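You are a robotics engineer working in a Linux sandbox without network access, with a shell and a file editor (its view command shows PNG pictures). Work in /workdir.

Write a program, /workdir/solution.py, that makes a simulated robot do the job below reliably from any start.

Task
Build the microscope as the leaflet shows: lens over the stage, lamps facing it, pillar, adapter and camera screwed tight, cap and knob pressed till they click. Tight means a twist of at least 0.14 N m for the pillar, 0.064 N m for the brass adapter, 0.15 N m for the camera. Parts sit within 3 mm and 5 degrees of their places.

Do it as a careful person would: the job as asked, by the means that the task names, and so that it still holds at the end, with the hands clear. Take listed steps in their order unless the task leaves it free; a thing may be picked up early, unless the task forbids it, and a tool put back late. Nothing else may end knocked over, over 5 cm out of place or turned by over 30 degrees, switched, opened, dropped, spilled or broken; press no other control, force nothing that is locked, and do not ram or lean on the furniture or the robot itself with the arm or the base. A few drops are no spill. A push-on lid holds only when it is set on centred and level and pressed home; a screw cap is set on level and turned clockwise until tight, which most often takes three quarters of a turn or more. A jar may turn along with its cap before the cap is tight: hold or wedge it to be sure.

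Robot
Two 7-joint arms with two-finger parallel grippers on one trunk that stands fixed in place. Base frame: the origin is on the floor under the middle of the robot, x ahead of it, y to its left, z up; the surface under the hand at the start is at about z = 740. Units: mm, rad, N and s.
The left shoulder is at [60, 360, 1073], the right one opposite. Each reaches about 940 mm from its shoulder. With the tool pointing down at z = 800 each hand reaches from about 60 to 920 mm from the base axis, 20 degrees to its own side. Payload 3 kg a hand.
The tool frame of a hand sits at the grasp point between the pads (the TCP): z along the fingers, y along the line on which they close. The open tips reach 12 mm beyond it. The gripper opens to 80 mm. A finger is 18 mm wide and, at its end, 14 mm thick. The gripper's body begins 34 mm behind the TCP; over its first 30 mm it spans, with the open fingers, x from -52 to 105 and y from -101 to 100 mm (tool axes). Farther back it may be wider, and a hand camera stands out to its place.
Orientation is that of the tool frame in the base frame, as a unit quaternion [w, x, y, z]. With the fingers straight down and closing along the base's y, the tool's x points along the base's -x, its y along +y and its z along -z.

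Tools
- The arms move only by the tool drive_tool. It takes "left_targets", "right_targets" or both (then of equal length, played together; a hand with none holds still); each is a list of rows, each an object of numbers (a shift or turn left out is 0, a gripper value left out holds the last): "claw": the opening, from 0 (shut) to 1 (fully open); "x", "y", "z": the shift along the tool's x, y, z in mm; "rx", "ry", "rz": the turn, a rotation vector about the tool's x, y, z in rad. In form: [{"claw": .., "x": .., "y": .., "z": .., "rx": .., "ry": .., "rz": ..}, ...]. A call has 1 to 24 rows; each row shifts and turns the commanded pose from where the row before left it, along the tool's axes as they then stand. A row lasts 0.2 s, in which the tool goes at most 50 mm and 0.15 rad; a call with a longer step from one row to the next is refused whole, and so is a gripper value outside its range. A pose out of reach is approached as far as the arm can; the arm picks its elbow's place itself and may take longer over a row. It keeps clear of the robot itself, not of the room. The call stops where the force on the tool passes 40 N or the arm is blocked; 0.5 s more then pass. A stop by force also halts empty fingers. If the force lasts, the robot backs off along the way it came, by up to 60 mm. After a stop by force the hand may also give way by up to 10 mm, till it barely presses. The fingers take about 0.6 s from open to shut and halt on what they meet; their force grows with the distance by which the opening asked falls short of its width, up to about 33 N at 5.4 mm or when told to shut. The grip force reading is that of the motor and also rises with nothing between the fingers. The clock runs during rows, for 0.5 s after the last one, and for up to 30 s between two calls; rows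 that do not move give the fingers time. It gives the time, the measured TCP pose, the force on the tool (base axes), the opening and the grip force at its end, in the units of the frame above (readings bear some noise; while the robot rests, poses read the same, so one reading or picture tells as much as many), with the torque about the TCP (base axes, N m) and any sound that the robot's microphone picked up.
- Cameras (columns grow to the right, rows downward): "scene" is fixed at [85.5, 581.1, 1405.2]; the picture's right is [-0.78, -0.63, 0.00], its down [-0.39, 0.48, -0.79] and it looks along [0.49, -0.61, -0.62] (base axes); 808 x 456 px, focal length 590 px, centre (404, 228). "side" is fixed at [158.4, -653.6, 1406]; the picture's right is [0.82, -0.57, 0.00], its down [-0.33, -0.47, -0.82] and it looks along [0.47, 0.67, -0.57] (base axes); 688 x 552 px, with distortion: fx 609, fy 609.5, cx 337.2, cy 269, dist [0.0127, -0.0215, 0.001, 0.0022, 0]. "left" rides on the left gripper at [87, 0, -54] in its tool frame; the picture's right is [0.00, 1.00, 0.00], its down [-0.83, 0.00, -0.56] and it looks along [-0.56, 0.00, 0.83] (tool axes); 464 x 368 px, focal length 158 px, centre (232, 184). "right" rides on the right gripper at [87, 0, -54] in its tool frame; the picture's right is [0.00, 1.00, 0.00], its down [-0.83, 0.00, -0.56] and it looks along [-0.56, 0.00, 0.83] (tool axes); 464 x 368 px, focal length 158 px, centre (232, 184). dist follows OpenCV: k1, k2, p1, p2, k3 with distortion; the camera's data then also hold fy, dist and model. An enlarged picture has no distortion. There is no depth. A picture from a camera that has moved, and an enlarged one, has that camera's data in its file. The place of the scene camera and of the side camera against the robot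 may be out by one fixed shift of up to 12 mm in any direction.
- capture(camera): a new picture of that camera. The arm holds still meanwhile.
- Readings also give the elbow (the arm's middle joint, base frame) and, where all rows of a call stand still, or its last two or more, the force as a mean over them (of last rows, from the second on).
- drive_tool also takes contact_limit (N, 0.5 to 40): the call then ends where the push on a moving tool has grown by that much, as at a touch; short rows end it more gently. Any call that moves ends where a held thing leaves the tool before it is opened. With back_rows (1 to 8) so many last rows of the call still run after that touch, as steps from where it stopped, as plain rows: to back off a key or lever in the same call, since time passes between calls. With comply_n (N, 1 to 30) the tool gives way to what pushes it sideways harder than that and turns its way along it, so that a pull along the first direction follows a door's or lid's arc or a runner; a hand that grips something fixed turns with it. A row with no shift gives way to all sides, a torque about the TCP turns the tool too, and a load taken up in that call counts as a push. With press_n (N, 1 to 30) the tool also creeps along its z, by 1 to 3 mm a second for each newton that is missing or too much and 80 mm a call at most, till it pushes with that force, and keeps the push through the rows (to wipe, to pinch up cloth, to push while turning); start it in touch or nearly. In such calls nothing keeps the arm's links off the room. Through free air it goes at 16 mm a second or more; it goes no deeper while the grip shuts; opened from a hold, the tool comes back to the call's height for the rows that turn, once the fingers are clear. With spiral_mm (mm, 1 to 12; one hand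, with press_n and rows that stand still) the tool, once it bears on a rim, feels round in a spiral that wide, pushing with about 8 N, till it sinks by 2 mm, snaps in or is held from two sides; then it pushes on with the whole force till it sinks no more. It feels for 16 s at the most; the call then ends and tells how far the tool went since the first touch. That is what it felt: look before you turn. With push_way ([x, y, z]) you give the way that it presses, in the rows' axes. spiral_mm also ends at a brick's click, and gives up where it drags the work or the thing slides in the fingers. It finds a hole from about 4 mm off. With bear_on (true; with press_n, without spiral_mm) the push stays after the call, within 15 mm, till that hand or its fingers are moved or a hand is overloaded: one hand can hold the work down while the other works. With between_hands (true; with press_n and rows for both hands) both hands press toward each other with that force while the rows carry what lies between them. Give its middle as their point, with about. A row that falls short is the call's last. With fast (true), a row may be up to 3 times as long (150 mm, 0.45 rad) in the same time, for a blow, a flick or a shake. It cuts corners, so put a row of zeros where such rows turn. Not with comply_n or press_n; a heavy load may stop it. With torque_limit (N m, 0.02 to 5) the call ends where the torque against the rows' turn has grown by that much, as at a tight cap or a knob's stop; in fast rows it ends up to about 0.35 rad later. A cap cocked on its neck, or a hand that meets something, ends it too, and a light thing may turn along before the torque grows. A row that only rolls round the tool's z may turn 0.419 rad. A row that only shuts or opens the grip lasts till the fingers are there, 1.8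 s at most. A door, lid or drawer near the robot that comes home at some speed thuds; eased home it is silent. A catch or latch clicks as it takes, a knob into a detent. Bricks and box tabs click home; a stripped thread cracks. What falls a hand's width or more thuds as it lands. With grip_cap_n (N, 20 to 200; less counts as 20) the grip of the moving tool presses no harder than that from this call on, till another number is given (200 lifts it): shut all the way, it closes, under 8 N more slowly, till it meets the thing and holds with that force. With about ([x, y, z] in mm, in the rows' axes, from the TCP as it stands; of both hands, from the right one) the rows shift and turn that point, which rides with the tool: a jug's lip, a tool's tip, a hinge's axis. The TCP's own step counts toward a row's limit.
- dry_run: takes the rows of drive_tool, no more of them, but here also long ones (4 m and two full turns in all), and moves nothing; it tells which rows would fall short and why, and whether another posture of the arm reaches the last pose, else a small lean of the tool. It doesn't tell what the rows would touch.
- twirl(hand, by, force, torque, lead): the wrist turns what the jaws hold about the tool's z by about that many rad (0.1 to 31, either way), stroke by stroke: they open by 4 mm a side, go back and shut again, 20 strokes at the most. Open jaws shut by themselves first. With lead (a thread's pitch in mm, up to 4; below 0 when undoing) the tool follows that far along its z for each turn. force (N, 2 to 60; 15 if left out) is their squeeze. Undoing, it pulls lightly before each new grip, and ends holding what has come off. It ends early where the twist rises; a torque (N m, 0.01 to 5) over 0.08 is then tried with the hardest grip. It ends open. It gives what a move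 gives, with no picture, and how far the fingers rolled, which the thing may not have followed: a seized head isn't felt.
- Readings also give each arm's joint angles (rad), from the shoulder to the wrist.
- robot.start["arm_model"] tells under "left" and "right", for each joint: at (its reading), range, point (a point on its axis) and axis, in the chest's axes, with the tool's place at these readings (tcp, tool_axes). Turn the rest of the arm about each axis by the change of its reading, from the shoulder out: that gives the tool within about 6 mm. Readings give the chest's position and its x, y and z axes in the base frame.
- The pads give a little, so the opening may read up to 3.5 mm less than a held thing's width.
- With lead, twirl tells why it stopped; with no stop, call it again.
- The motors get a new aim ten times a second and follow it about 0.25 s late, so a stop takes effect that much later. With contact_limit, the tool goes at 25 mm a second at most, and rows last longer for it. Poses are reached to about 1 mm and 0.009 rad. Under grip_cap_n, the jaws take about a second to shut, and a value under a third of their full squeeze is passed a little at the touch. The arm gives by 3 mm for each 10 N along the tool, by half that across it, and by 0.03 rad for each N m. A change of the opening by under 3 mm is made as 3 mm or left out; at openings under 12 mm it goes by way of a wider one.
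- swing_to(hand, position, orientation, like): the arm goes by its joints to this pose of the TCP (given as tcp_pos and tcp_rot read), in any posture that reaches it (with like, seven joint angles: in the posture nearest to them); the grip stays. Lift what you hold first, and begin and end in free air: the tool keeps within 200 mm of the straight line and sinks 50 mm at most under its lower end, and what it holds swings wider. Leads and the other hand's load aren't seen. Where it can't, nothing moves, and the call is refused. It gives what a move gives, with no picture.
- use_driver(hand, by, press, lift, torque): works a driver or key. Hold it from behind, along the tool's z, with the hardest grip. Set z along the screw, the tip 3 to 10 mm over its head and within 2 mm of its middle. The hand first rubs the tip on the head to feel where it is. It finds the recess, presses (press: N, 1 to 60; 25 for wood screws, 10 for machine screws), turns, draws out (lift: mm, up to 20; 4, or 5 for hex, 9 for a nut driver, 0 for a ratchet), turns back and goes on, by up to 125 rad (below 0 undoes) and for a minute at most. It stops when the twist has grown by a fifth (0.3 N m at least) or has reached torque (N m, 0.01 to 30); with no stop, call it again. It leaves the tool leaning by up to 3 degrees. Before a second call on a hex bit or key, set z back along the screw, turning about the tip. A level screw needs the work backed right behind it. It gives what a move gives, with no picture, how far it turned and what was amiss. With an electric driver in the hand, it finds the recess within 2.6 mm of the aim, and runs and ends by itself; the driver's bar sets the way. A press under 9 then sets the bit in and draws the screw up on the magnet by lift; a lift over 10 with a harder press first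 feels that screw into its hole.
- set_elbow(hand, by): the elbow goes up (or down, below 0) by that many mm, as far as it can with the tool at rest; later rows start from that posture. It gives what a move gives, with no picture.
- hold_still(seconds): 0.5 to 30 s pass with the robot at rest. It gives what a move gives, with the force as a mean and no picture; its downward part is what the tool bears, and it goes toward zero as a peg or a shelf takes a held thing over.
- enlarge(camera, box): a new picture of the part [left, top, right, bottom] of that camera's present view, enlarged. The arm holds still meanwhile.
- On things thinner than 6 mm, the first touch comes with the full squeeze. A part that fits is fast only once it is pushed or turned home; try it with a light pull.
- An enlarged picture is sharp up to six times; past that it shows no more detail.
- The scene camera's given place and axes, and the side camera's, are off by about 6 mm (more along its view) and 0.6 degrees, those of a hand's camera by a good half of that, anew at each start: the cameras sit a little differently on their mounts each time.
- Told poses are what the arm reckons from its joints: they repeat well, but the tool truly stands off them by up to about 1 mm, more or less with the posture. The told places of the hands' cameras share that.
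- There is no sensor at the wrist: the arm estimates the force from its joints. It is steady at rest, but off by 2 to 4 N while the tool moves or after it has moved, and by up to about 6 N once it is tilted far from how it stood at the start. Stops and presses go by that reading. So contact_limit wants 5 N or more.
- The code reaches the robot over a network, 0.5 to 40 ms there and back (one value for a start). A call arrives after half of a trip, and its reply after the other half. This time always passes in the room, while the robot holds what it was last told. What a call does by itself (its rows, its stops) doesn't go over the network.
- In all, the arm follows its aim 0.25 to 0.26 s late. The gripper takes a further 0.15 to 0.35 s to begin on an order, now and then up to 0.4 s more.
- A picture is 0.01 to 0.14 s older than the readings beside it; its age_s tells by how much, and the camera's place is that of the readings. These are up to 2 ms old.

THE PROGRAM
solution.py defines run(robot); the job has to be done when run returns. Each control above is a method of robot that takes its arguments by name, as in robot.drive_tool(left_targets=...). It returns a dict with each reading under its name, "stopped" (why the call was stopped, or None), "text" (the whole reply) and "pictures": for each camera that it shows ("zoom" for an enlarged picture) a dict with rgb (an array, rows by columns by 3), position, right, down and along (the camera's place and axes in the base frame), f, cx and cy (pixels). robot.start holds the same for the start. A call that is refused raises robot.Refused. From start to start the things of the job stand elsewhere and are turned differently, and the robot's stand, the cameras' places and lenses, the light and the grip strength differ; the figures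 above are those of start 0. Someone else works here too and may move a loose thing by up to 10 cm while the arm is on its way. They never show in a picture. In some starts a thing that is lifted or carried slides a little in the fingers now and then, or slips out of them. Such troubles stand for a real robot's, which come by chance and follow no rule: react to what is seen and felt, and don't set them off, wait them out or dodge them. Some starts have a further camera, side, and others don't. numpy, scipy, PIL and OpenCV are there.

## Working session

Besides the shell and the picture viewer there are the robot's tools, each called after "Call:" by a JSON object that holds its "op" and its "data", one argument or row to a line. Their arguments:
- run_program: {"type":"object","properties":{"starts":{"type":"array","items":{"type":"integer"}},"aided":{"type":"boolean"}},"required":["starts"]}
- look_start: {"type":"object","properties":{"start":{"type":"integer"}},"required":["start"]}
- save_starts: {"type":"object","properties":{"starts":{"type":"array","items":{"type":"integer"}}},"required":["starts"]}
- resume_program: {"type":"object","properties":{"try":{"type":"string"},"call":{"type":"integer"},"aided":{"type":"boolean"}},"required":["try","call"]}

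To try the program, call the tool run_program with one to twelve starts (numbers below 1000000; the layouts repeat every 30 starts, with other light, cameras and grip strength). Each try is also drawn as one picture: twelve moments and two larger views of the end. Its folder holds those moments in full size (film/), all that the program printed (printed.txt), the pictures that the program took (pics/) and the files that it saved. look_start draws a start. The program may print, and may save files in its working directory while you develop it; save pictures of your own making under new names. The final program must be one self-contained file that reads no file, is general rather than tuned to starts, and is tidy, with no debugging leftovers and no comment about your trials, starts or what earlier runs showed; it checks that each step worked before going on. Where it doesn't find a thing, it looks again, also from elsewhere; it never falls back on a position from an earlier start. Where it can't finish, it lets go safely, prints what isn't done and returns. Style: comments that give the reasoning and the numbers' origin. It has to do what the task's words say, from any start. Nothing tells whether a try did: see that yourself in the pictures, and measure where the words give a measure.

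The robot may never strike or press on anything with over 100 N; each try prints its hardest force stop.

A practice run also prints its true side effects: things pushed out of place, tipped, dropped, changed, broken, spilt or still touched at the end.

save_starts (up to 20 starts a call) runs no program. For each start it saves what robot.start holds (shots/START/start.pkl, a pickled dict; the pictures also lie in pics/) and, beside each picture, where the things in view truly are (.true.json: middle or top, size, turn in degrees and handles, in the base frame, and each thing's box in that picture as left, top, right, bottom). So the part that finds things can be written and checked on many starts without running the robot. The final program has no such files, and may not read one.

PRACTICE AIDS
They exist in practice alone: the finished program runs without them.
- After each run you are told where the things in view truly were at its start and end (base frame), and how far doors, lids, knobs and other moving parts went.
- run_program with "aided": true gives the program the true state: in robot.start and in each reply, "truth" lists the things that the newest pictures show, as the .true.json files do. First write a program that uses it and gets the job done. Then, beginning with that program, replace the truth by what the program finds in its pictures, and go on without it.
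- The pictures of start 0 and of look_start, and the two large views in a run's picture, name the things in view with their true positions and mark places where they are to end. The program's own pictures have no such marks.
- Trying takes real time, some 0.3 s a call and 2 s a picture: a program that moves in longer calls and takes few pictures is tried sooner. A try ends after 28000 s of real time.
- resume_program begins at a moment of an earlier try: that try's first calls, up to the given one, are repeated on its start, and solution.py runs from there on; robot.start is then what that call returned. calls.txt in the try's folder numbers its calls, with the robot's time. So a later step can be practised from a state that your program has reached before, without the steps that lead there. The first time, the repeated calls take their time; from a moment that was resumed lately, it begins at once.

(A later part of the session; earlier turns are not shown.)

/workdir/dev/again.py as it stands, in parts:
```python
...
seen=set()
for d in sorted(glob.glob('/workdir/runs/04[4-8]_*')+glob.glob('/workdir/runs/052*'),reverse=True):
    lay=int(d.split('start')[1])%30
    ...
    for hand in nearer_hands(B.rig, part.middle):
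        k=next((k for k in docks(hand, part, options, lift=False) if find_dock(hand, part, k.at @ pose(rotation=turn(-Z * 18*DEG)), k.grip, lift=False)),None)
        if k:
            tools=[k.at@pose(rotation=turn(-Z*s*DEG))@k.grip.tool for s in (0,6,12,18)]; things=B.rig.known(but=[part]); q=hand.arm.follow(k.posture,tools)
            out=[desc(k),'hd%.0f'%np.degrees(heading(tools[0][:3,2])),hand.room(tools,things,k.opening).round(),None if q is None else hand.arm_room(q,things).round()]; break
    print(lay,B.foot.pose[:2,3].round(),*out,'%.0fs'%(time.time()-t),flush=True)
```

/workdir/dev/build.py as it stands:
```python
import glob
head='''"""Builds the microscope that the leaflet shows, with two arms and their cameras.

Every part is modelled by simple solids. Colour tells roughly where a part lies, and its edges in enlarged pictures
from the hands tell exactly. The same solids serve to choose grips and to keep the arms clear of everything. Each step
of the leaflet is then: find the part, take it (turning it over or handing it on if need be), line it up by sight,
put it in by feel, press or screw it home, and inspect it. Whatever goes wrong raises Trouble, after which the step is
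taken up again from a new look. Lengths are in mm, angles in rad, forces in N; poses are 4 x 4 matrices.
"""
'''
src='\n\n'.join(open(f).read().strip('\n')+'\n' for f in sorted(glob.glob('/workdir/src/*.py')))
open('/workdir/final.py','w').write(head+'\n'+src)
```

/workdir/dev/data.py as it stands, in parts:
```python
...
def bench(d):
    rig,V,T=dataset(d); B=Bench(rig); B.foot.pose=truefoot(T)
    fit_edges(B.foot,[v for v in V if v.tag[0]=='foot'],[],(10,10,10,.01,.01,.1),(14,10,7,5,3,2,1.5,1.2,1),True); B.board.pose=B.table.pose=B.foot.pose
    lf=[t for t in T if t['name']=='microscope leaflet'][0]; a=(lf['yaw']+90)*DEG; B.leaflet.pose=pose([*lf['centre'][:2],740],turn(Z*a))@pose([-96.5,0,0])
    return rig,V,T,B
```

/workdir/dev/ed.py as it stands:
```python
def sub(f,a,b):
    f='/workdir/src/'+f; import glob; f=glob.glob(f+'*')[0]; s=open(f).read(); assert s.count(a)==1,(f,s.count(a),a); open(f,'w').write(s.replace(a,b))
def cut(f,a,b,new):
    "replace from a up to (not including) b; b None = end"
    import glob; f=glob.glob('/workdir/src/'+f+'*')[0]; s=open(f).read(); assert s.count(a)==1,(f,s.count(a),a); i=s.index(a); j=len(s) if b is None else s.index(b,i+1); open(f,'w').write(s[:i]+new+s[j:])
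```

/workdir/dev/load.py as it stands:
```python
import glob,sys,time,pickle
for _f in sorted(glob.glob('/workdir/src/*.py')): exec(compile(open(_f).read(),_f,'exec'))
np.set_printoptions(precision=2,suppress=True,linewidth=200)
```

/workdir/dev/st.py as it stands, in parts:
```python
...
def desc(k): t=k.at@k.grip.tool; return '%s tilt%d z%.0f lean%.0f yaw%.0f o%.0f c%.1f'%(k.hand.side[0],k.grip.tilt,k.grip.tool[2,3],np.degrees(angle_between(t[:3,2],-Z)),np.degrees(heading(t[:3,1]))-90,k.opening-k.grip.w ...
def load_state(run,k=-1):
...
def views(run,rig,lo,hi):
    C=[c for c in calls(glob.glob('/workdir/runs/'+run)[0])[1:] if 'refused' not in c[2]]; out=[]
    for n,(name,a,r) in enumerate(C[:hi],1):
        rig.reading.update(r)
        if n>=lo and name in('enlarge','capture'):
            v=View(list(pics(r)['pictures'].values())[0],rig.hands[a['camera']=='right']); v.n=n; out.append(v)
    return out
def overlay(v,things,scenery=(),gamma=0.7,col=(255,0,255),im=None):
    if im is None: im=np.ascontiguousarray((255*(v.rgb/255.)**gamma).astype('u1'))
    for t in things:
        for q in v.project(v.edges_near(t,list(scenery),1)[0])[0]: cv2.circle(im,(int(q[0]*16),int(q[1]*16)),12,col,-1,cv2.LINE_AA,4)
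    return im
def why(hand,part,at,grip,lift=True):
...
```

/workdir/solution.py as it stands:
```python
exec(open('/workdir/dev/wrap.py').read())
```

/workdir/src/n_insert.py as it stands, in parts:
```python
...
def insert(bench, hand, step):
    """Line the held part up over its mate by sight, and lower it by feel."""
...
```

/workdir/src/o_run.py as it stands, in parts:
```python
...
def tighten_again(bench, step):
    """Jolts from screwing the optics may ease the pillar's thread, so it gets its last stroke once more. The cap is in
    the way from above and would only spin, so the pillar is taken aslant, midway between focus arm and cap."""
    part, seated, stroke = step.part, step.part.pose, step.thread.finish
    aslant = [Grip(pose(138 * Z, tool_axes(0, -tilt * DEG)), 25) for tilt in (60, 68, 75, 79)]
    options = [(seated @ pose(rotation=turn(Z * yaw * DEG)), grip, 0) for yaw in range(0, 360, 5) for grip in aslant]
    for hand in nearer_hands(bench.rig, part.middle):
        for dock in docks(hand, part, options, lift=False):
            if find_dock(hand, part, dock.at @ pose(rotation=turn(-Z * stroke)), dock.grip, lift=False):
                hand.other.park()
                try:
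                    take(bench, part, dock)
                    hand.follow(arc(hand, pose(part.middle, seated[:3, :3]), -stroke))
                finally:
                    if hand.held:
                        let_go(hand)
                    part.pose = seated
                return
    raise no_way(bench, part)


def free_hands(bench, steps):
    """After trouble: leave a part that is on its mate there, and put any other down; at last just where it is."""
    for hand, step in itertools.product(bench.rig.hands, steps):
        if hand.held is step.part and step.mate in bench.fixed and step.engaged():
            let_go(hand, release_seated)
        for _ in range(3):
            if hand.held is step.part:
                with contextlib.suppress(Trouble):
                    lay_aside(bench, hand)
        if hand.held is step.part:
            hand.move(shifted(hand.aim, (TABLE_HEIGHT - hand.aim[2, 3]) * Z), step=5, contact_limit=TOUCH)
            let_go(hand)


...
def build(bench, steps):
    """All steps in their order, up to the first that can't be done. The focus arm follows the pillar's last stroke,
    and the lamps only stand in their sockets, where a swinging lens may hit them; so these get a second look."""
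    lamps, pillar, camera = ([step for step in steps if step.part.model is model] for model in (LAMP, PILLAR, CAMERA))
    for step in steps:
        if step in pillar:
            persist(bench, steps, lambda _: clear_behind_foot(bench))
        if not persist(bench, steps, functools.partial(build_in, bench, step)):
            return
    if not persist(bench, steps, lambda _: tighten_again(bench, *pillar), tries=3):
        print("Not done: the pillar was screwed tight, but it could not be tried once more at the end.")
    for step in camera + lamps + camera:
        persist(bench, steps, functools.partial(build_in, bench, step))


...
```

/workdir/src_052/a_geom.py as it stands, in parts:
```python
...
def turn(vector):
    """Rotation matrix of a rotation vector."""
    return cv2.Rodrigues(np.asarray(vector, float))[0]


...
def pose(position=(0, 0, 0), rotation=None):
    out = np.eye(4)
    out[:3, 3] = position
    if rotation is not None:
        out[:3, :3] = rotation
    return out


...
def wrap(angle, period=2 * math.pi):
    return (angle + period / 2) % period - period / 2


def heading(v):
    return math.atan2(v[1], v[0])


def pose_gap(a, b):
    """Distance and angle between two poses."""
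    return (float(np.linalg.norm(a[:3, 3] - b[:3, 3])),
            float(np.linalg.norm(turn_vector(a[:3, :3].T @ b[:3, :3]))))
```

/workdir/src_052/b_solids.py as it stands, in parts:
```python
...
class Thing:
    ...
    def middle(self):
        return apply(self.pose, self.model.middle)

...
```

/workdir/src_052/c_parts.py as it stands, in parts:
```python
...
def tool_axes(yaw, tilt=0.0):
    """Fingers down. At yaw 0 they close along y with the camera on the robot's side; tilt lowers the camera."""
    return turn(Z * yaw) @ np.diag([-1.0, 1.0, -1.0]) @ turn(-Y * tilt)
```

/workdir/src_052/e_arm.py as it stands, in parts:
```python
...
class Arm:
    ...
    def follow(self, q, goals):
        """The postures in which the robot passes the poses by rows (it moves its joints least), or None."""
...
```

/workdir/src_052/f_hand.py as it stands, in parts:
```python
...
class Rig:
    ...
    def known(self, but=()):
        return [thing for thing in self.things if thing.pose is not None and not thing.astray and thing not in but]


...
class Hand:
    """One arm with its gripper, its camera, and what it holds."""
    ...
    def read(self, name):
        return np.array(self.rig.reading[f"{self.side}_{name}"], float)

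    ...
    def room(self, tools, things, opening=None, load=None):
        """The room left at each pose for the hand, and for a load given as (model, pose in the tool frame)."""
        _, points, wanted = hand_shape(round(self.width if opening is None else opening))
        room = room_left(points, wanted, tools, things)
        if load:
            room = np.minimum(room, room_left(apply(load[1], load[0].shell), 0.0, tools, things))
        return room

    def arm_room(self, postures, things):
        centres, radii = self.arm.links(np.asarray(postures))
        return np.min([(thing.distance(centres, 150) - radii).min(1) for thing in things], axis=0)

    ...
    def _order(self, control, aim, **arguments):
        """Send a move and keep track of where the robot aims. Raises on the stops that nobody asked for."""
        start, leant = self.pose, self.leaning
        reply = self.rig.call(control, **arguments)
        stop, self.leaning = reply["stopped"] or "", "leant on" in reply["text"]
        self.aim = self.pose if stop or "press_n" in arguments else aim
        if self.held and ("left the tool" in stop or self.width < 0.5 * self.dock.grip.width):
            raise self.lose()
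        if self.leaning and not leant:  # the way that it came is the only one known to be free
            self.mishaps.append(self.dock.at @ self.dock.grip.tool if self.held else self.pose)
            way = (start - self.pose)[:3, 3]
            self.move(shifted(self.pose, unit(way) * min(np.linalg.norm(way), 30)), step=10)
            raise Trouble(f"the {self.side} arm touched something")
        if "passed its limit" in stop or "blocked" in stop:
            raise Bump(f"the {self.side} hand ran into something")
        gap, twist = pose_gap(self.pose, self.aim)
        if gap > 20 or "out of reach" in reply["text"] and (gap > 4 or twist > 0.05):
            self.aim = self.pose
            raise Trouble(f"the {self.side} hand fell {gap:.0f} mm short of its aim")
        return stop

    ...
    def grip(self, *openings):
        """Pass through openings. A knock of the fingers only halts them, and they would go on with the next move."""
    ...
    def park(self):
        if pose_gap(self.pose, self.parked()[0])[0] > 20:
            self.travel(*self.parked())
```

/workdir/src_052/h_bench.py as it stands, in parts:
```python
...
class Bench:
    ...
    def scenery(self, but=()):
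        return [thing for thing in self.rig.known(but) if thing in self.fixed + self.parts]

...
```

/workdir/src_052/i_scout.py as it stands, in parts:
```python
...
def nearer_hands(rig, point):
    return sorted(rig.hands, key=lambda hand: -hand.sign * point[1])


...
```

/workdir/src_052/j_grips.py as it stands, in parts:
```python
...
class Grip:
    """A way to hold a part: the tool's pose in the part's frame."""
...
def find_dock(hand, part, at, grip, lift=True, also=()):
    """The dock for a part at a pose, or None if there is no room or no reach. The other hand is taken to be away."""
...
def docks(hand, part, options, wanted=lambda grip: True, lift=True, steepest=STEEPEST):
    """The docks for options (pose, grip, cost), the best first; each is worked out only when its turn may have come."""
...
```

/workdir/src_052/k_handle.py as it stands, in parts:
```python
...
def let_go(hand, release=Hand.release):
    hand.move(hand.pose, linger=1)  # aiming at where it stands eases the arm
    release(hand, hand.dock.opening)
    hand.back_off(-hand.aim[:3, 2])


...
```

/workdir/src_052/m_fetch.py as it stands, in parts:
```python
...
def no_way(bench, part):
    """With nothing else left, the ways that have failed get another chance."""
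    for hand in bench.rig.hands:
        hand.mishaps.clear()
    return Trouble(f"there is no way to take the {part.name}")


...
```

```bash
cd /workdir && grep -h 'glance pillar' runs/056_*/log.txt | awk '$1>"[13"' | grep -E '^\[1[0-9]{3}' | cut -c1-100; echo; sed -n '/===== again/,+12p' runs/056_start600/log.txt | cut -c1-150; echo; awk -F'[[ ]' '$2>=1160 && $2<=1200' runs/056_start603/log.txt | cut -c1-170; echo; awk -F'[[ ]' '$2>=1535 && $2<=1575' runs/056_start603/log.txt | cut -c1-170; echo;  awk -F'[[ ]' '$2>=400 && $2<=470' runs/056_start607/log.txt | cut -c1-170
```

```text
[1408 t1915]    ~ glance pillar [0. 0. 0.] [0. 0. 0.] 0.32
[1418 t1929]    ~ glance pillar [-0.5  0.1 -0. ] [-0. -0. -0.] 0.74
[1433 t1924]    ~ glance pillar [-0.  -0.3 -0. ] [ 0. -0. -0.] 0.73
[1733 t2490]    ~ glance pillar [ 0.6 -0.2 -0. ] [ 0.   0.1 -0. ] 0.72
[1430 t1996]    ~ glance pillar [-0.6 -0.1  0. ] [-0.  -0.1  0. ] 0.74
[1495 t2092]    ~ glance pillar [ 0.1 -0.1 -0. ] [0. 0. 0.] 0.76
[1467 t1930]    ~ glance pillar [ 0.2 -0.   0. ] [0. 0. 0.] 0.75
[1386 t1909]    ~ glance pillar [0. 0. 0.] [0. 0. 0.] 0.23
[1394 t1915]    ~ glance pillar [-0.6 -0.3 -0. ] [ 0.  -0.1 -0. ] 0.69
[1442 t1948]    ~ glance pillar [ 1.  -0.7 -0. ] [0.  0.1 0. ] 0.73
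[1528 t2046]    ~ glance pillar [-0.1 -0.1  0. ] [-0. -0.  0.] 0.70
[1662 t2292]    ~ glance pillar [ 0.6  0.1 -0. ] [-0.  0. -0.] 0.70
[1579 t2205]    ~ glance pillar [-0.2 -0.1 -0. ] [ 0. -0.  0.] 0.72
[1598 t2258]    ~ glance pillar [-0.4 -0.   0. ] [-0. -0. -0.] 0.77

[1399 t1904] ===== again
[1402 t1904] TRUE before again pil 74 ada 80 cam -137 foot -90.0
[1402 t1904] take pillar [671.2 -13.4 856.5] t0 r tilt0 z138 lean75 yaw-50 o14 c0.1
[1408 t1915]    ~ glance pillar [0. 0. 0.] [0. 0. 0.] 0.32
[1408 t1915] Trouble: the pillar is not where it was.
[1408 t1915] ===== again
[1411 t1915] TRUE before again pil 74 ada 80 cam -137 foot -90.0
[1413 t1923] take pillar [671.2 -13.4 856.5] t0 l tilt0 z138 lean75 yaw65 o14 c0.1
[1418 t1929]    ~ glance pillar [-0.5  0.1 -0. ] [-0. -0. -0.] 0.74
[1430 t1945] TRUE after  again pil 71 ada 80 cam -137 foot -90.0
[1430 t1945] ===== camera cpu176
[1441 t1961]    ~ refit foot [-0.   0.1  0.1] [-0.  0. -0.] 0.79
[1441 t1961]    ~ swing -5.7 mm

[1162 t1719]    ~ sight_rider adapter [ 0.1 -0.7 -1.4] [0.1 0.1 0. ] 0.84
[1167 t1728]    ! r [678.3 134.8 889.9] F [ 1. -0. -0.] w33.2 stopped in row 10 (right hand): the torque grew by the amount asked; t 
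[1179 t1743]    push [ 1.  1. 38.] [679.  134.8 887.9]
[1184 t1750] Trouble: the right hand fell 20 mm short of its aim.
[1184 t1750] ===== adapter cpu235
[1184 t1750] survey l
[1196 t1770]    ~ refit foot [0.4 0.2 0. ] [-0.  0. -0.] 0.82

[1539 t2228]    ~ sight_rider camera [-0.2  0.2  0.3] [-0.  -0.1  0. ] 0.76
[1556 t2252]    push [ 2. -1. 26.] [681.1 135.2 908.6]
[1561 t2259] Trouble: the right hand fell 20 mm short of its aim.
[1561 t2259] ===== camera cpu256
[1561 t2259] survey l
[1573 t2278]    ~ refit foot [2.  0.3 0.3] [-0. -0.  0.] 0.63

[402 t556] locate pillar [743.3 114.1 836.6] t0 -> 
[402 t556] take pillar [743.3 114.1 836.6] t0 l tilt0 z156 lean0 yaw-7 o14 c0.0
[407 t565]    ~ glance pillar [ 0.2  0.2 -0. ] [-0. -0. -0.] 0.90
[414 t573]    ~ check_hold pillar [ 0.2  0.2 -0.2] [-0.1 -0.1  0. ] 0.80
[414 t573] insert l pillar [743.5 114.8 868.5] t0
[417 t576]    ~ check_hold pillar [-0.1  0.3 -0.5] [0.3 0.1 0.1] 0.77
[421 t580]    ~ check_hold pillar [ 1.  -0.5  1.2] [-0.3 -0.2  0.4] 0.87
[422 t580]    ~ refit foot [0.2 0.9 0. ] [-0.  -0.   0.2] 0.87
[425 t582]    ~ check_hold pillar [ 0.4  0.  -0.1] [ 0.1  0.  -0. ] 0.85
[426 t582]    ~ refit foot [0.4 0.  0. ] [-0.  -0.   0.1] 0.89
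[428 t585]    ! l [720.1 -15.3 929.6] F [ 0. -0. -2.] w24.4 stopped in row 6 (left hand): the force on the tool changed by as much 
[428 t585] lower l pillar [721.2 -14.8 863.2] t0 6.00 -> 1.00
[430 t585] TRUE before pillar pil 87 ada 101 cam 62 foot -90.0
[430 t585] screw l pillar [721.2 -14.8 863.2] t0
[435 t592] Trouble: there is no room to turn the pillar.
[435 t592] ===== pillar cpu101
[435 t592] survey r
[444 t607]    ~ refit foot [-0.4  0.4  0.3] [-0.  0. -0.] 0.82
[450 t614] locate pillar [720.3 -15.2 862.6] t0 -> 
[450 t614] regrip pillar [720.3 -15.2 862.6] t0
[450 t614] take pillar [720.3 -15.2 862.6] t0 r tilt0 z156 lean0 yaw2 o14 c0.0
[454 t621]    ~ glance pillar [-0.   0.2 -0. ] [-0.  0.  0.] 0.78
[459 t627] TRUE before pillar pil 87 ada 101 cam 62 foot -90.0
[459 t627] screw r pillar [720.3 -15.  862.6] t0
[470 t648]    ! r [720.7 -14.8 929.2] F [-1.  1.  1.] w24.8 stopped in row 10 (right hand): the torque grew by the amount asked; t 
```

```bash
cd /workdir && python3 dev/cl.py 056_start603 1168 1184 | cut -c1-260; echo; python3 dev/cl.py 056_start603 1550 1561 | cut -c1-260; cat > /tmp/g.py <<'EOF'
import sys; sys.path.insert(0,'/workdir/dev')
exec(open('/workdir/dev/st.py').read())
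ims=[]
for run,n in (('056_start600',1408),('056_start618',1386),('056_start600',1418)):
    rig,B,steps=load_state(run,n+40)
    v=views(run,rig,n,n)[-1]
    p=[p for p in B.parts if p.model is PILLAR][0]
    ims.append(overlay(v,[p],B.scenery()))
h=max(i.shape[0] for i in ims)
cv2.imwrite('/tmp/g.png',np.hstack([np.pad(i,((0,h-i.shape[0]),(0,0),(0,0))) for i in ims])[:,:,::-1])
EOF
OMP_NUM_THREADS=1 python3 /tmp/g.py
```

```text
1168 drive r 2 x-0.85 y-0.53 z2.4 | [678.3 134.6 889.8] yaw65 ax [2.2 0.3] F [0. 0. 2.] T0.22 w33.2  
1169 drive r 3  | [678.3 134.6 889.8] yaw65 ax [2.2 0.2] F [0. 0. 2.] T0.23 w33.2  
1170 drive r 4 z4.8 | [678.8 134.9 889.7] yaw65 ax [2.2 0.2] F [-3. -1.  9.] T0.25 w33.2  
1171 drive r 4 x0.67 y-0.93 z4.8 | [678.9 134.9 889.6] yaw65 ax [2.6 0.5] F [-2. -2. 16.] T0.24 w33.2  
1172 drive r 4 x0.59 y-1.02 z4.8 | [679.1 135.2 888.4] yaw65 ax [2.8 0.5] F [-2. -2. 21.] T0.21 w33.2  
1173 drive r 4 x0.46 y-1.2 z3.26 | [679.1 135.  888. ] yaw65 ax [2.8 0.7] F [-1.  0. 25.] T0.29 w33.2  
1174 drive r 4 x0.56 y-0.54 z1.53 | [679.1 134.8 888. ] yaw65 ax [3.  0.8] F [ 2.  2. 26.] T0.34 w33.2  
1175 drive r 2  | [679.  134.8 888. ] yaw65 ax [3.  0.8] F [ 2.  2. 26.] T0.36 w33.2  
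1176 drive r 3  | [679.  134.7 888. ] yaw65 ax [3.  0.8] F [ 1.  2. 26.] T0.36 w33.2  
1177 drive r 4 z4.8 | [679.  134.8 887.9] yaw65 ax [3.1 0.7] F [-1.  0. 34.] T0.32 w33.2  
1178 drive r 4 x0.21 y-0.56 z1.84 | [679.  134.9 887.9] yaw65 ax [3.1 0.7] F [-1. -0. 35.] T0.29 w33.2  
1179 drive r 4 x0.26 y-0.8 z1.2 | [679.  134.8 887.9] yaw65 ax [3.2 0.6] F [ 1.  1. 38.] T0.31 w33.2  
1180 drive r 3 claw1.25 | [679.2 135.  888.3] yaw65 ax [2.9 0.4] F [ 1.  0. -1.] T0.18 w36.4  
1181 hold_ l 0  | [ 400.8  499.6 1150.3] yaw90 ax [ 0.  -0.2] F [ 0.  2. -0.] T0.01 w44.1  
1182 drive r 1 claw0.6 | [679.2 135.1 888.4] yaw65 ax [2.9 0.4] F [ 1.  0. -2.] T0.19 w48.3  
1183 drive r 1 x-0.47 y1.37 z-7.84 | [676.8 133.5 874.9] yaw65 ax [2.5 0.5] F [-1.  0. 10.] T0.32 w47.9  
1184 drive r 3 z-56 | [674.6 132.4 923.7] yaw65 ax [ 2.1 -0.1] F [ 2. -0. -1.] T0.29 w48.3  

1550 drive r 3  | [679.9 135.  930.2] yaw136 ax [2.5 0.7] F [ 0. -1. 23.] T0.16 w43.8  
1551 drive r 4 z4.8 | [680.  135.5 927.1] yaw136 ax [2.8 0.7] F [-1. -1. 24.] T0.29 w43.8  
1552 drive r 4 x0.55 z4.05 | [680.  135.3 924.2] yaw136 ax [2.8 0.7] F [-1. -2. 26.] T0.42 w43.8  
1553 drive r 4 x0.23 y-0.13 z3.46 | [680.3 135.4 920.7] yaw136 ax [2.8 0.7] F [ 1. -1. 26.] T0.19 w43.8  
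1554 drive r 4 x-0.07 y-0.18 z3.43 | [680.6 135.3 917.1] yaw136 ax [2.8 0.7] F [ 1.  0. 24.] T0.18 w43.8  
1555 drive r 4 x-0.2 y0.11 z4.2 | [681.4 135.2 912.9] yaw136 ax [2.8 0.7] F [ 0. -0. 25.] T0.27 w43.8  
1556 drive r 4 x0.27 y0.58 z3.9 | [681.1 135.2 908.6] yaw136 ax [2.9 0.7] F [ 2. -1. 26.] T0.37 w43.8  
1557 drive r 3 claw1.64 | [681.6 135.6 908.9] yaw136 ax [2.9 0.8] F [ 2. -0. -3.] T0.41 w46.9  
1558 hold_ l 0  | [ 399.7  499.7 1149.9] yaw90 ax [-0.1 -0.2] F [ 1. -0.  2.] T0.11 w47.6  
1559 drive r 1 claw0.72 | [681.6 135.5 908.9] yaw136 ax [2.9 0.8] F [ 2. -0. -3.] T0.40 w57.7  
1560 drive r 1 x-0.78 y-0.34 z-23.84 | [677.8 133.3 912.7] yaw136 ax [2.1 0.4] F [ 2.  1. -3.] T0.18 w57.7  
1561 drive r 2 z-32 | [677.  132.8 943.2] yaw136 ax [2.  0.3] F [ 2.  1. -3.] T0.05 w57.7  
```

View /tmp/g.png

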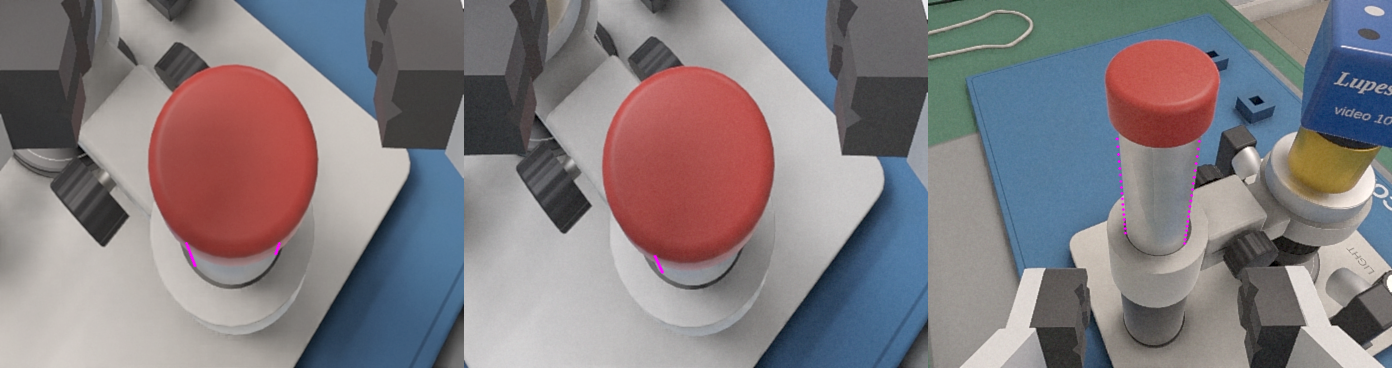

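```bash
cd /workdir && awk -F'[[ ]' '$2>=1440 && $2<=1730' runs/056_start624/log.txt | grep -E 'swing|take|centre|push|Trouble|glance|refit foot' | cut -c1-120; python3 dev/cl.py 056_start624 1516 1532 | cut -c1-200
```

```text
[1445 t1988]    push [-0. -0. 25.] [629.1 -62.  931.5]
[1452 t1996]    push [-2.  1. 30.] [629.9 -62.2 931.5]
[1459 t2005]    push [-2. -1. 30.] [629.9 -61.6 931.1]
[1463 t2008] centre_lens l
[1468 t2014]    push [-3.  0. 14.] [629.8 -62.7 930.3]
[1483 t2033]    ~ refit foot [1.  0.2 0. ] [ 0.  0. -0.] 0.71
[1483 t2033]    ~ swing -2.6 mm
[1491 t2042] Trouble: the lens is not over the stage.
[1501 t2059]    ~ refit foot [-0.3 -0.3 -0.1] [ 0.  0. -0.] 0.82
[1511 t2074]    ~ refit foot [-0.  -0.2 -0. ] [ 0.  0. -0.] 0.82
[1511 t2074]    ~ swing -2.7 mm
[1517 t2082] take camera [630.5 -62.5 915.3] t2 r tilt0 z37 lean2 yaw-13 o14 c0.0
[1521 t2091]    ~ glance camera [ 0.2  0.1 -0.1] [ 0.   0.  -0.1] 0.78
[1524 t2097] centre_lens r
[1530 t2104]    push [ 1.  1. 10.] [630.  -64.8 928.9]
[1545 t2124]    ~ refit foot [0.4 0.  0.1] [ 0.  0. -0.] 0.80
[1545 t2124]    ~ swing -1.6 mm
[1553 t2133] Trouble: the lens is not over the stage.
[1561 t2146]    ~ refit foot [-0.3  0.1 -0.1] [ 0.  0. -0.] 0.80
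[1571 t2161]    ~ refit foot [ 0.3 -0.3  0.1] [ 0.  0. -0.] 0.77
[1571 t2161]    ~ swing -1.9 mm
[1577 t2170] take camera [630.8 -64.3 915.1] t2 r tilt0 z37 lean2 yaw-11 o14 c0.0
[1581 t2179]    ~ glance camera [ 0.2  0.2 -0.1] [ 0.   0.  -0.1] 0.79
[1584 t2184] centre_lens r
[1589 t2190]    push [-2. -0. 10.] [630.2 -65.  928.8]
[1604 t2211]    ~ refit foot [-0.   0.2 -0.1] [0. 0. 0.] 0.79
[1604 t2211]    ~ swing -1.5 mm
[1612 t2220] Trouble: the lens is not over the stage.
[1620 t2233]    ~ refit foot [-0.1  0.   0. ] [ 0.  0. -0.] 0.83
[1630 t2249]    ~ refit foot [ 0.1  0.  -0.1] [0. 0. 0.] 0.81
[1630 t2249]    ~ swing -1.3 mm
[1645 t2274]    ~ refit foot [-0.1 -0.2  0.1] [0. 0. 0.] 0.81
[1645 t2274]    ~ swing -1.2 mm
[1656 t2283] take pillar [722.2 -65.4 856.5] t0 r tilt0 z138 lean75 yaw-65 o14 c0.1
[1662 t2292]    ~ glance pillar [ 0.6  0.1 -0. ] [-0.  0. -0.] 0.70
[1686 t2321]    ~ refit foot [ 0.1 -0.   0.1] [0. 0. 0.] 0.82
[1686 t2321]    ~ swing -1.4 mm
[1704 t2345]    ~ refit foot [-0.1 -0.1 -0. ] [ 0.  0. -0.] 0.82
[1714 t2356]    ~ refit foot [-0.2  0.  -0.1] [ 0.  0. -0.] 0.81
[1723 t2368]    ~ refit foot [ 0.2 -0.1  0.1] [0. 0. 0.] 0.82
[1723 t2368]    ~ swing -1.3 mm
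1516 hold_ l 0  | [ 399.8  500.1 1150.6] yaw90 ax [ 0.  -0.1] F [-0. -1.  1.] T-0.18 w58.1  
1518 drive r 1 claw0.72 | [625.  -64.7 998.7] yaw120 ax [-0.2  0.2] F [ 2.  2. -0.] T0.05 w57.8  
1519 swing r 0  | [628.4 -62.4 985. ] yaw77 ax [ 2.1 -0.1] F [ 0.  1. -1.] T0.25 w57.8  
1520 hold_ l 0  | [ 399.7  500.2 1150.6] yaw90 ax [ 0.  -0.1] F [ 0. -2.  0.] T-0.15 w58.1  
1522 drive r 1 x-0.18 y0.16 z0.08 | [628.3 -62.1 985.2] yaw77 ax [2.1 0. ] F [ 0.  1. -0.] T0.23 w57.8  
1523 drive r 2 z56 conta=8.0 | [630.  -61.9 928.6] yaw77 ax [2.1 0. ] F [-1.  2. -1.] T0.21 w57.8  
1524 drive r 5 claw2.27 | [630.2 -62.1 929.2] yaw77 ax [ 2.1 -0. ] F [ 1.  1. -0.] T0.13 w43.9  
1525 drive r 4 x-0.46 y-2.49 | [630.2 -64.7 929.4] yaw79 ax [2.1 0.4] F [ 2.  2. -2.] T0.13 w43.9  
1526 drive r 2 y0.19 z-0.2 | [630.2 -64.6 929.4] yaw79 ax [2.1 0.4] F [ 2.  1. -2.] T0.13 w43.9  
1527 drive r 3  | [630.2 -64.6 929.4] yaw79 ax [2.1 0.4] F [ 2.  1. -2.] T0.14 w43.9  
1528 drive r 4 z4.8 | [630.2 -64.3 929.2] yaw79 ax [2.2 0.2] F [-1.  0.  5.] T0.09 w43.9  
1529 drive r 4 x0.42 y-0.55 z1.88 | [630.1 -64.  929. ] yaw79 ax [2.2 0.2] F [-2. -0.  9.] T0.06 w43.9  
1530 drive r 4 x0.47 y-0.93 z0.37 | [630.  -64.8 928.9] yaw79 ax [2.3 0.5] F [ 1.  1. 10.] T0.17 w43.9  
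1531 drive r 3 claw1.65 | [630.1 -64.9 929.1] yaw79 ax [2.2 0.4] F [ 1.  2. -1.] T0.17 w46.8  
1532 hold_ l 0  | [ 399.8  500.1 1150.6] yaw90 ax [ 0.  -0.1] F [-1. -2.  1.] T-0.13 w58.1  
```

```bash
cd /workdir && python3 - <<'EOF'
exec(open('/workdir/dev/ed.py').read())
sub('o_','''            if find_dock(hand, part, dock.at @ pose(rotation=turn(-Z * stroke)), dock.grip, lift=False):
''','''            beside = math.dist(dock.empty[0][:2, 3], part.middle[:2]) > 25  # from above, the cap would hide it
            if beside and find_dock(hand, part, dock.at @ pose(rotation=turn(-Z * stroke)), dock.grip, lift=False):
''')
sub('f_','''        gap, twist = pose_gap(self.pose, self.aim)
        if gap > 20 or''','''        gap, twist = pose_gap(self.pose, self.aim)  # a firm push bends a stretched arm by over 20 mm
        if gap > 35 or''')
s=open('dev/again.py').read()
s=s.replace("lift=False) if find_dock","lift=False) if math.dist(k.empty[0][:2, 3], part.middle[:2]) > 25 and find_dock").replace("'hd%.0f'%","'d%.0f'%math.dist(k.empty[0][:2, 3], part.middle[:2]),'hd%.0f'%").replace("runs/052*","runs/05[26]*")
open('dev/again.py','w').write(s)
EOF
OMP_NUM_THREADS=1 python3 dev/again.py
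```

```text
28 [534.  85.] l tilt-75 z138 lean75 yaw65 o14 c0.1 d54 hd-115 [10. 10. 10.  9.] [16. 16. 16. 16.] 2s
26 [583.  34.] l tilt-75 z138 lean75 yaw65 o14 c0.1 d54 hd-115 [10. 10. 10. 10.] [16. 16. 16. 16.] 2s
24 [632. -65.] r tilt-75 z138 lean75 yaw-65 o14 c0.1 d54 hd115 [10. 10. 10.  8.] [16. 16. 16. 16.] 2s
22 [532.  85.] l tilt-75 z138 lean75 yaw60 o14 c0.1 d54 hd-120 [10. 10. 10.  2.] [16. 16. 16. 16.] 2s
20 [584.  87.] l tilt-75 z138 lean75 yaw60 o14 c0.1 d54 hd-120 [10. 10. 10.  2.] [16. 16. 16. 16.] 2s
18 [485. -15.] r tilt-75 z138 lean75 yaw-50 o14 c0.1 d54 hd130 [10. 10. 10. 10.] [16. 16. 16. 16.] 2s
11 [634. -13.] r tilt-75 z138 lean75 yaw-65 o14 c0.1 d54 hd115 [10. 10. 10.  3.] [16. 16. 16. 16.] 2s
7 [635. -15.] r tilt-75 z138 lean75 yaw-65 o14 c0.1 d54 hd115 [10. 10. 10. 10.] [16. 16. 16. 16.] 2s
5 [480.  85.] l tilt-75 z138 lean75 yaw60 o14 c0.0 d54 hd-120 [10. 10. 10.  7.] [16. 16. 16. 16.] 3s
3 [686. 135.] 3s
2 [484.  86.] l tilt-75 z138 lean75 yaw45 o14 c0.0 d54 hd-135 [10. 10. 10.  5.] [16. 16. 16. 16.] 3s
0 [581. -13.] r tilt-75 z138 lean75 yaw-55 o14 c0.1 d54 hd125 [10. 10. 10. 10.] [16. 16. 16. 16.] 2s
1 [534.  85.] l tilt-75 z138 lean75 yaw55 o14 c0.1 d54 hd-125 [10. 10. 10.  6.] [16. 16. 16. 16.] 2s
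17 [585.  37.] l tilt-75 z138 lean75 yaw65 o14 c0.1 d54 hd-115 [10. 10. 10. 10.] [16. 16. 16. 16.] 2s
16 [582.  36.] l tilt-75 z138 lean75 yaw65 o14 c0.1 d54 hd-115 [9. 9. 9. 9.] [15. 15. 15. 15.] 2s
13 [581.  35.] l tilt-75 z138 lean75 yaw65 o14 c0.1 d54 hd-115 [10. 10. 10. 10.] [16. 16. 16. 16.] 2s
25 [634. -15.] r tilt-75 z138 lean75 yaw-65 o14 c0.1 d54 hd115 [10. 10. 10. 10.] [16. 16. 16. 16.] 2s
23 [585. -15.] r tilt-75 z138 lean75 yaw-55 o14 c0.1 d54 hd125 [10. 10. 10. 10.] [16. 16. 16. 16.] 2s
19 [586. -65.] r tilt-75 z138 lean75 yaw-55 o14 c0.1 d54 hd125 [10. 10. 10. 10.] [16. 16. 16. 16.] 2s
15 [483.  35.] l tilt-75 z138 lean75 yaw60 o14 c0.0 d54 hd-120 [10. 10. 10. 10.] [16. 16. 16. 16.] 2s
14 [583. -15.] r tilt-75 z138 lean75 yaw-55 o14 c0.1 d54 hd125 [10. 10. 10. 10.] [16. 16. 16. 16.] 2s
29 [584.  35.] l tilt-75 z138 lean75 yaw65 o14 c0.1 d54 hd-115 [10. 10. 10. 10.] [16. 16. 16. 16.] 2s
27 [631. -16.] r tilt-75 z138 lean75 yaw-65 o14 c0.1 d54 hd115 [10. 10. 10. 11.] [16. 16. 16. 16.] 2s
21 [584.  85.] l tilt-75 z138 lean75 yaw60 o14 c0.1 d54 hd-120 [10. 10. 10. 10.] [16. 16. 16. 16.] 2s
8 [531. 135.] l tilt-75 z138 lean75 yaw50 o14 c0.1 d54 hd-130 [10. 10. 10. 10.] [16. 16. 16. 16.] 2s
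4 [534. -16.] r tilt-75 z138 lean75 yaw-40 o14 c0.1 d54 hd140 [10. 10. 10. 10.] [16. 16. 16. 16.] 2s
12 [633. -15.] r tilt-75 z138 lean75 yaw-65 o14 c0.1 d54 hd115 [10. 10. 10.  9.] [15. 15. 15. 16.] 2s
10 [585. -66.] r tilt-75 z138 lean75 yaw-50 o14 c0.1 d54 hd130 [10. 10. 10. 10.] [16. 16. 16. 16.] 2s
9 [584. -16.] r tilt-75 z138 lean75 yaw-70 o14 c0.1 d54 hd110 [10. 10. 10.  2.] [16. 16. 16. 16.] 2s
6 [584. -65.] r tilt-75 z138 lean75 yaw-60 o14 c0.1 d54 hd120 [11. 11. 11. 11.] [16. 16. 16. 16.] 2s
```

```bash
cd /workdir && python3 - <<'EOF'
exec(open('/workdir/dev/ed.py').read())
cut('o_','''    for hand in nearer_hands(bench.rig, part.middle):
        for dock in docks(hand, part, options, lift=False):''','def free_hands','''    found = [dock for hand in nearer_hands(bench.rig, part.middle) for dock in docks(hand, part, options, lift=False)
             if find_dock(hand, part, dock.at @ pose(rotation=turn(-Z * stroke)), dock.grip, lift=False)]
    if not found:
        raise no_way(bench, part)
    # A way in from the side is preferred, as from above the hand's camera sees little but the cap.
    dock = max(found, key=lambda dock: math.dist(dock.empty[0][:2, 3], part.middle[:2]) > 25)
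    dock.hand.other.park()
    try:
        take(bench, part, dock)
        dock.hand.follow(arc(dock.hand, pose(part.middle, seated[:3, :3]), -stroke))
    finally:
        if dock.hand.held:
            let_go(dock.hand)
        part.pose = seated


''')
EOF
sed -n '/^def tighten_again/,/^def free_hands/p' src/o_run.py
cat > /tmp/t.py <<'EOF'
import sys,glob,time; sys.path.insert(0,'/workdir/dev')
exec(open('/workdir/dev/st.py').read())
class Stop(Exception): pass
def take(b,p,k): print(desc(k),'d%.0f'%math.dist(k.empty[0][:2, 3], p.middle[:2]),end=' '); raise Stop
Hand.park=lambda s:None
for run in ('056_start603','056_start600','056_start618','056_start622'):
    rig,B,steps=load_state(run,-1); t=time.process_time()
    try: tighten_again(B,steps[4])
    except Stop: print(run,'%.1fs'%(time.process_time()-t))
EOF
OMP_NUM_THREADS=1 python3 /tmp/t.py
```

```text
def tighten_again(bench, step):
    """Jolts from screwing the optics may ease the pillar's thread, so it gets its last stroke once more. The cap is in
    the way from above and would only spin, so the pillar is taken aslant, midway between focus arm and cap."""
    part, seated, stroke = step.part, step.part.pose, step.thread.finish
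    aslant = [Grip(pose(138 * Z, tool_axes(0, -tilt * DEG)), 25) for tilt in (60, 68, 75, 79)]
    options = [(seated @ pose(rotation=turn(Z * yaw * DEG)), grip, 0) for yaw in range(0, 360, 5) for grip in aslant]
    found = [dock for hand in nearer_hands(bench.rig, part.middle) for dock in docks(hand, part, options, lift=False)
             if find_dock(hand, part, dock.at @ pose(rotation=turn(-Z * stroke)), dock.grip, lift=False)]
    if not found:
        raise no_way(bench, part)
    # A way in from the side is preferred, as from above the hand's camera sees little but the cap.
    dock = max(found, key=lambda dock: math.dist(dock.empty[0][:2, 3], part.middle[:2]) > 25)
    dock.hand.other.park()
    try:
        take(bench, part, dock)
        dock.hand.follow(arc(dock.hand, pose(part.middle, seated[:3, :3]), -stroke))
    finally:
        if dock.hand.held:
            let_go(dock.hand)
        part.pose = seated


def free_hands(bench, steps):Traceback (most recent call last):
  File "/tmp/t.py", line 8, in <module>
    try: tighten_again(B,steps[4])
         ~~~~~~~~~~~~~^^^^^^^^^^^^
  File "/workdir/src/o_run.py", line 148, in tighten_again
    raise no_way(bench, part)
Trouble: there is no way to take the pillar
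```

```bash
cd /workdir && ls -d runs/*_start{3,33,63,93,123,153,183,213,243,273,603} 2>/dev/null | tr '\n' ' '; cat > /tmp/t.py <<'EOF'
import sys,glob,time; sys.path.insert(0,'/workdir/dev')
exec(open('/workdir/dev/st.py').read())
rig,B,steps=load_state('056_start603',-1)
part=steps[4].part; seated=part.pose; print(part.middle,B.leaflet.pose[:3,3])
hand=rig.hands[0]
for z in (126,138,150):
  for tilt in (45,52,60,64,68,72,75,79):
    g=Grip(pose(z * Z, tool_axes(0, -tilt * DEG)), 25)
    row=[]
    for hd in range(-130,-50,5):
        at=seated@pose(rotation=turn(Z*0))
        h0=heading((at@g.tool)[:3,2]); at=seated@pose(rotation=turn(Z*(hd*DEG-h0)))
        k=find_dock(hand,part,at,g,lift=False)
        row.append('ok ' if k else (why(hand,part,at,g,False) or '?').replace('room ','').replace('shut ','')[:3].ljust(3))
    print(z,tilt,*row)
EOF
OMP_NUM_THREADS=1 python3 /tmp/t.py
```

```text
runs/030_start33 runs/033_start93 runs/035_start93 runs/045_start213 runs/046_start243 runs/056_start603 [775.66 135.07 857.01] [899.01 105.74 740.65]
126 45 ik  ik  arm arm arm arm cam cam cam cam cam cam cam cam cam cam
126 52 ik  ik  ik  arm arm arm cam cam cam cam cam cam cam cam cam cam
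126 60 ik  ik  ik  emp ok  ok  ok  cam cam cam cam cam cam cam cam cam
126 64 ik  ik  ik  ik  ok  ok  ok  cam cam cam cam cam cam cam cam cam
126 68 ik  ik  ik  ik  ok  ok  ok  cam cam cam cam cam cam cam cam cam
126 72 ik  ik  ik  ik  ok  ok  ok  ok  cam cam cam cam cam cam cam cam
126 75 ik  ik  ik  ik  ok  ok  ok  ok  cam cam cam cam cam cam cam cam
126 79 lea ik  ik  ik  ok  ok  ok  ok  cam cam cam cam cam cam cam cam
138 45 cap cap cap cap cap cap cap cap cam cam cam cam cam cam cam cam
138 52 cap cap cap cap cap cap cap cap cam cam cam cam cam cam cam cam
138 60 ik  ik  ik  ok  ok  ok  ok  cam cam cam cam cam cam cam cam cam
138 64 ik  ik  ik  ik  ok  ok  ok  cam cam cam cam cam cam cam cam cam
138 68 ik  ik  ik  ik  ok  ok  ok  cam cam cam cam cam cam cam cam cam
138 72 ik  ik  ik  ik  ok  ok  ok  ok  cam cam cam cam cam cam cam cam
138 75 ik  ik  ik  ik  ok  ok  ok  ok  cam cam cam cam cam cam cam cam
138 79 lea ik  ik  ik  ok  ok  ok  ok  cam cam cam cam cam cam cam cam
150 45 cap cap cap cap cap cap cap cap cam cam cam cam cam cam cam cam
150 52 cap cap cap cap cap cap cap cap cap cam cam cam cam cam cam cam
150 60 ik  ik  ik  ok  ok  ok  ok  ok  cam cam cam cam cam cam cam cam
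150 64 ik  ik  ik  ik  ok  ok  ok  ok  cam cam cam cam cam cam cam cam
150 68 ik  ik  ik  ik  ok  ok  ok  ok  cam cam cam cam cam cam cam cam
150 72 ik  ik  ik  ik  ok  ok  ok  ok  cam cam cam cam cam cam cam cam
150 75 ik  ik  ik  ik  ok  ok  ok  ok  cam cam cam cam cam cam cam cam
150 79 ik  ik  ik  ik  ok  ok  ok  ok  cam cam cam cam cam cam cam cam
```

```bash
cd /workdir && python3 - <<'EOF'
exec(open('/workdir/dev/ed.py').read())
cut('o_','def tighten_again(bench, step):','    aslant =','''def tighten_again(bench, part):
    """Jolts from screwing the optics may ease the pillar's thread, so it gets one more stroke, of half the angle over
    which it seats. The cap would only spin, so the pillar is taken aslant, midway between focus arm and cap."""
    seated, stroke = part.pose, 12 * DEG
''')
sub('o_','for tilt in (60, 68, 75, 79)]','for tilt in (60, 68, 75)]')
sub('o_','tighten_again(bench, *pillar)','tighten_again(bench, pillar[0].part)')
s=open('dev/wrap.py').read().replace('tighten_again(B,steps[4])','tighten_again(B,steps[4].part)'); open('dev/wrap.py','w').write(s)
EOF
cat > /tmp/t.py <<'EOF'
import sys,glob,time; sys.path.insert(0,'/workdir/dev')
exec(open('/workdir/dev/st.py').read())
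class Stop(Exception): pass
def take(b,p,k):
    tools=[k.at@pose(rotation=turn(-Z*s*DEG))@k.grip.tool for s in (0,6,12)]; things=b.rig.known(but=[p]); q=k.hand.arm.follow(k.posture,tools)
    print(desc(k),'d%.0f'%math.dist(k.empty[0][:2, 3], p.middle[:2]),k.hand.room(tools,things,k.opening).round(),None if q is None else k.hand.arm_room(q,things).round(),end=' '); raise Stop
Hand.park=lambda s:None
for run in ['046_start243','045_start213']+[d.split('/')[-1] for d in sorted(glob.glob('runs/056_*'))]:
    rig,B,steps=load_state(run,-1); t=time.process_time()
    try: tighten_again(B,steps[4].part)
    except Stop: print(run,'%.1fs'%(time.process_time()-t))
    except Trouble as e: print(run,e)
EOF
OMP_NUM_THREADS=1 python3 /tmp/t.py
```

```text
l tilt0 z138 lean68 yaw80 o14 c0.9 d63 [6. 6. 6.] [12. 12. 12.] 046_start243 2.7s
l tilt0 z138 lean60 yaw75 o14 c0.1 d59 [52. 52. 52.] [57. 46. 26.] 045_start213 12.2s
r tilt0 z138 lean75 yaw-55 o14 c0.1 d54 [10. 10. 10.] [16. 16. 16.] 056_start600 5.1s
l tilt0 z138 lean75 yaw45 o14 c0.0 d54 [10. 10. 10.] [16. 16. 16.] 056_start602 9.3s
l tilt0 z138 lean68 yaw80 o14 c0.9 d63 [6. 6. 6.] [11. 11. 11.] 056_start603 2.7s
l tilt0 z138 lean75 yaw55 o14 c0.0 d54 [10. 10. 10.] [16. 16. 16.] 056_start605 8.5s
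r tilt0 z138 lean75 yaw-65 o14 c0.1 d54 [10. 10. 10.] [16. 16. 16.] 056_start607 4.4s
r tilt0 z138 lean75 yaw-65 o14 c0.1 d54 [10. 10. 10.] [16. 16. 16.] 056_start611 4.0s
r tilt0 z138 lean75 yaw-50 o14 c0.1 d54 [10. 10. 10.] [16. 16. 16.] 056_start618 7.5s
l tilt0 z138 lean75 yaw60 o14 c0.1 d54 [10. 10. 10.] [16. 16. 16.] 056_start620 5.2s
l tilt0 z138 lean75 yaw55 o14 c0.1 d54 [10. 10.  4.] [16. 16. 16.] 056_start622 6.5s
r tilt0 z138 lean75 yaw-65 o14 c0.1 d54 [10. 10. 10.] [16. 16. 16.] 056_start624 4.2s
l tilt0 z138 lean75 yaw55 o14 c0.1 d54 [10. 10. 10.] [16. 16. 16.] 056_start626 5.7s
l tilt0 z138 lean75 yaw60 o14 c0.1 d54 [10. 10. 10.] [16. 16. 16.] 056_start628 6.2s
```

```bash
cd /workdir && rm -rf src_057 && cp -r src src_057 && awk 'length>120' src/*.py; python3 dev/build.py && cp final.py solution.py && python3 -c "
import ast;s=open('/workdir/solution.py').read();ast.parse(s);print(len(s.splitlines()),'lines', 'open(' in s, 'truth' in s)"
```

```text
2638 lines False False
```

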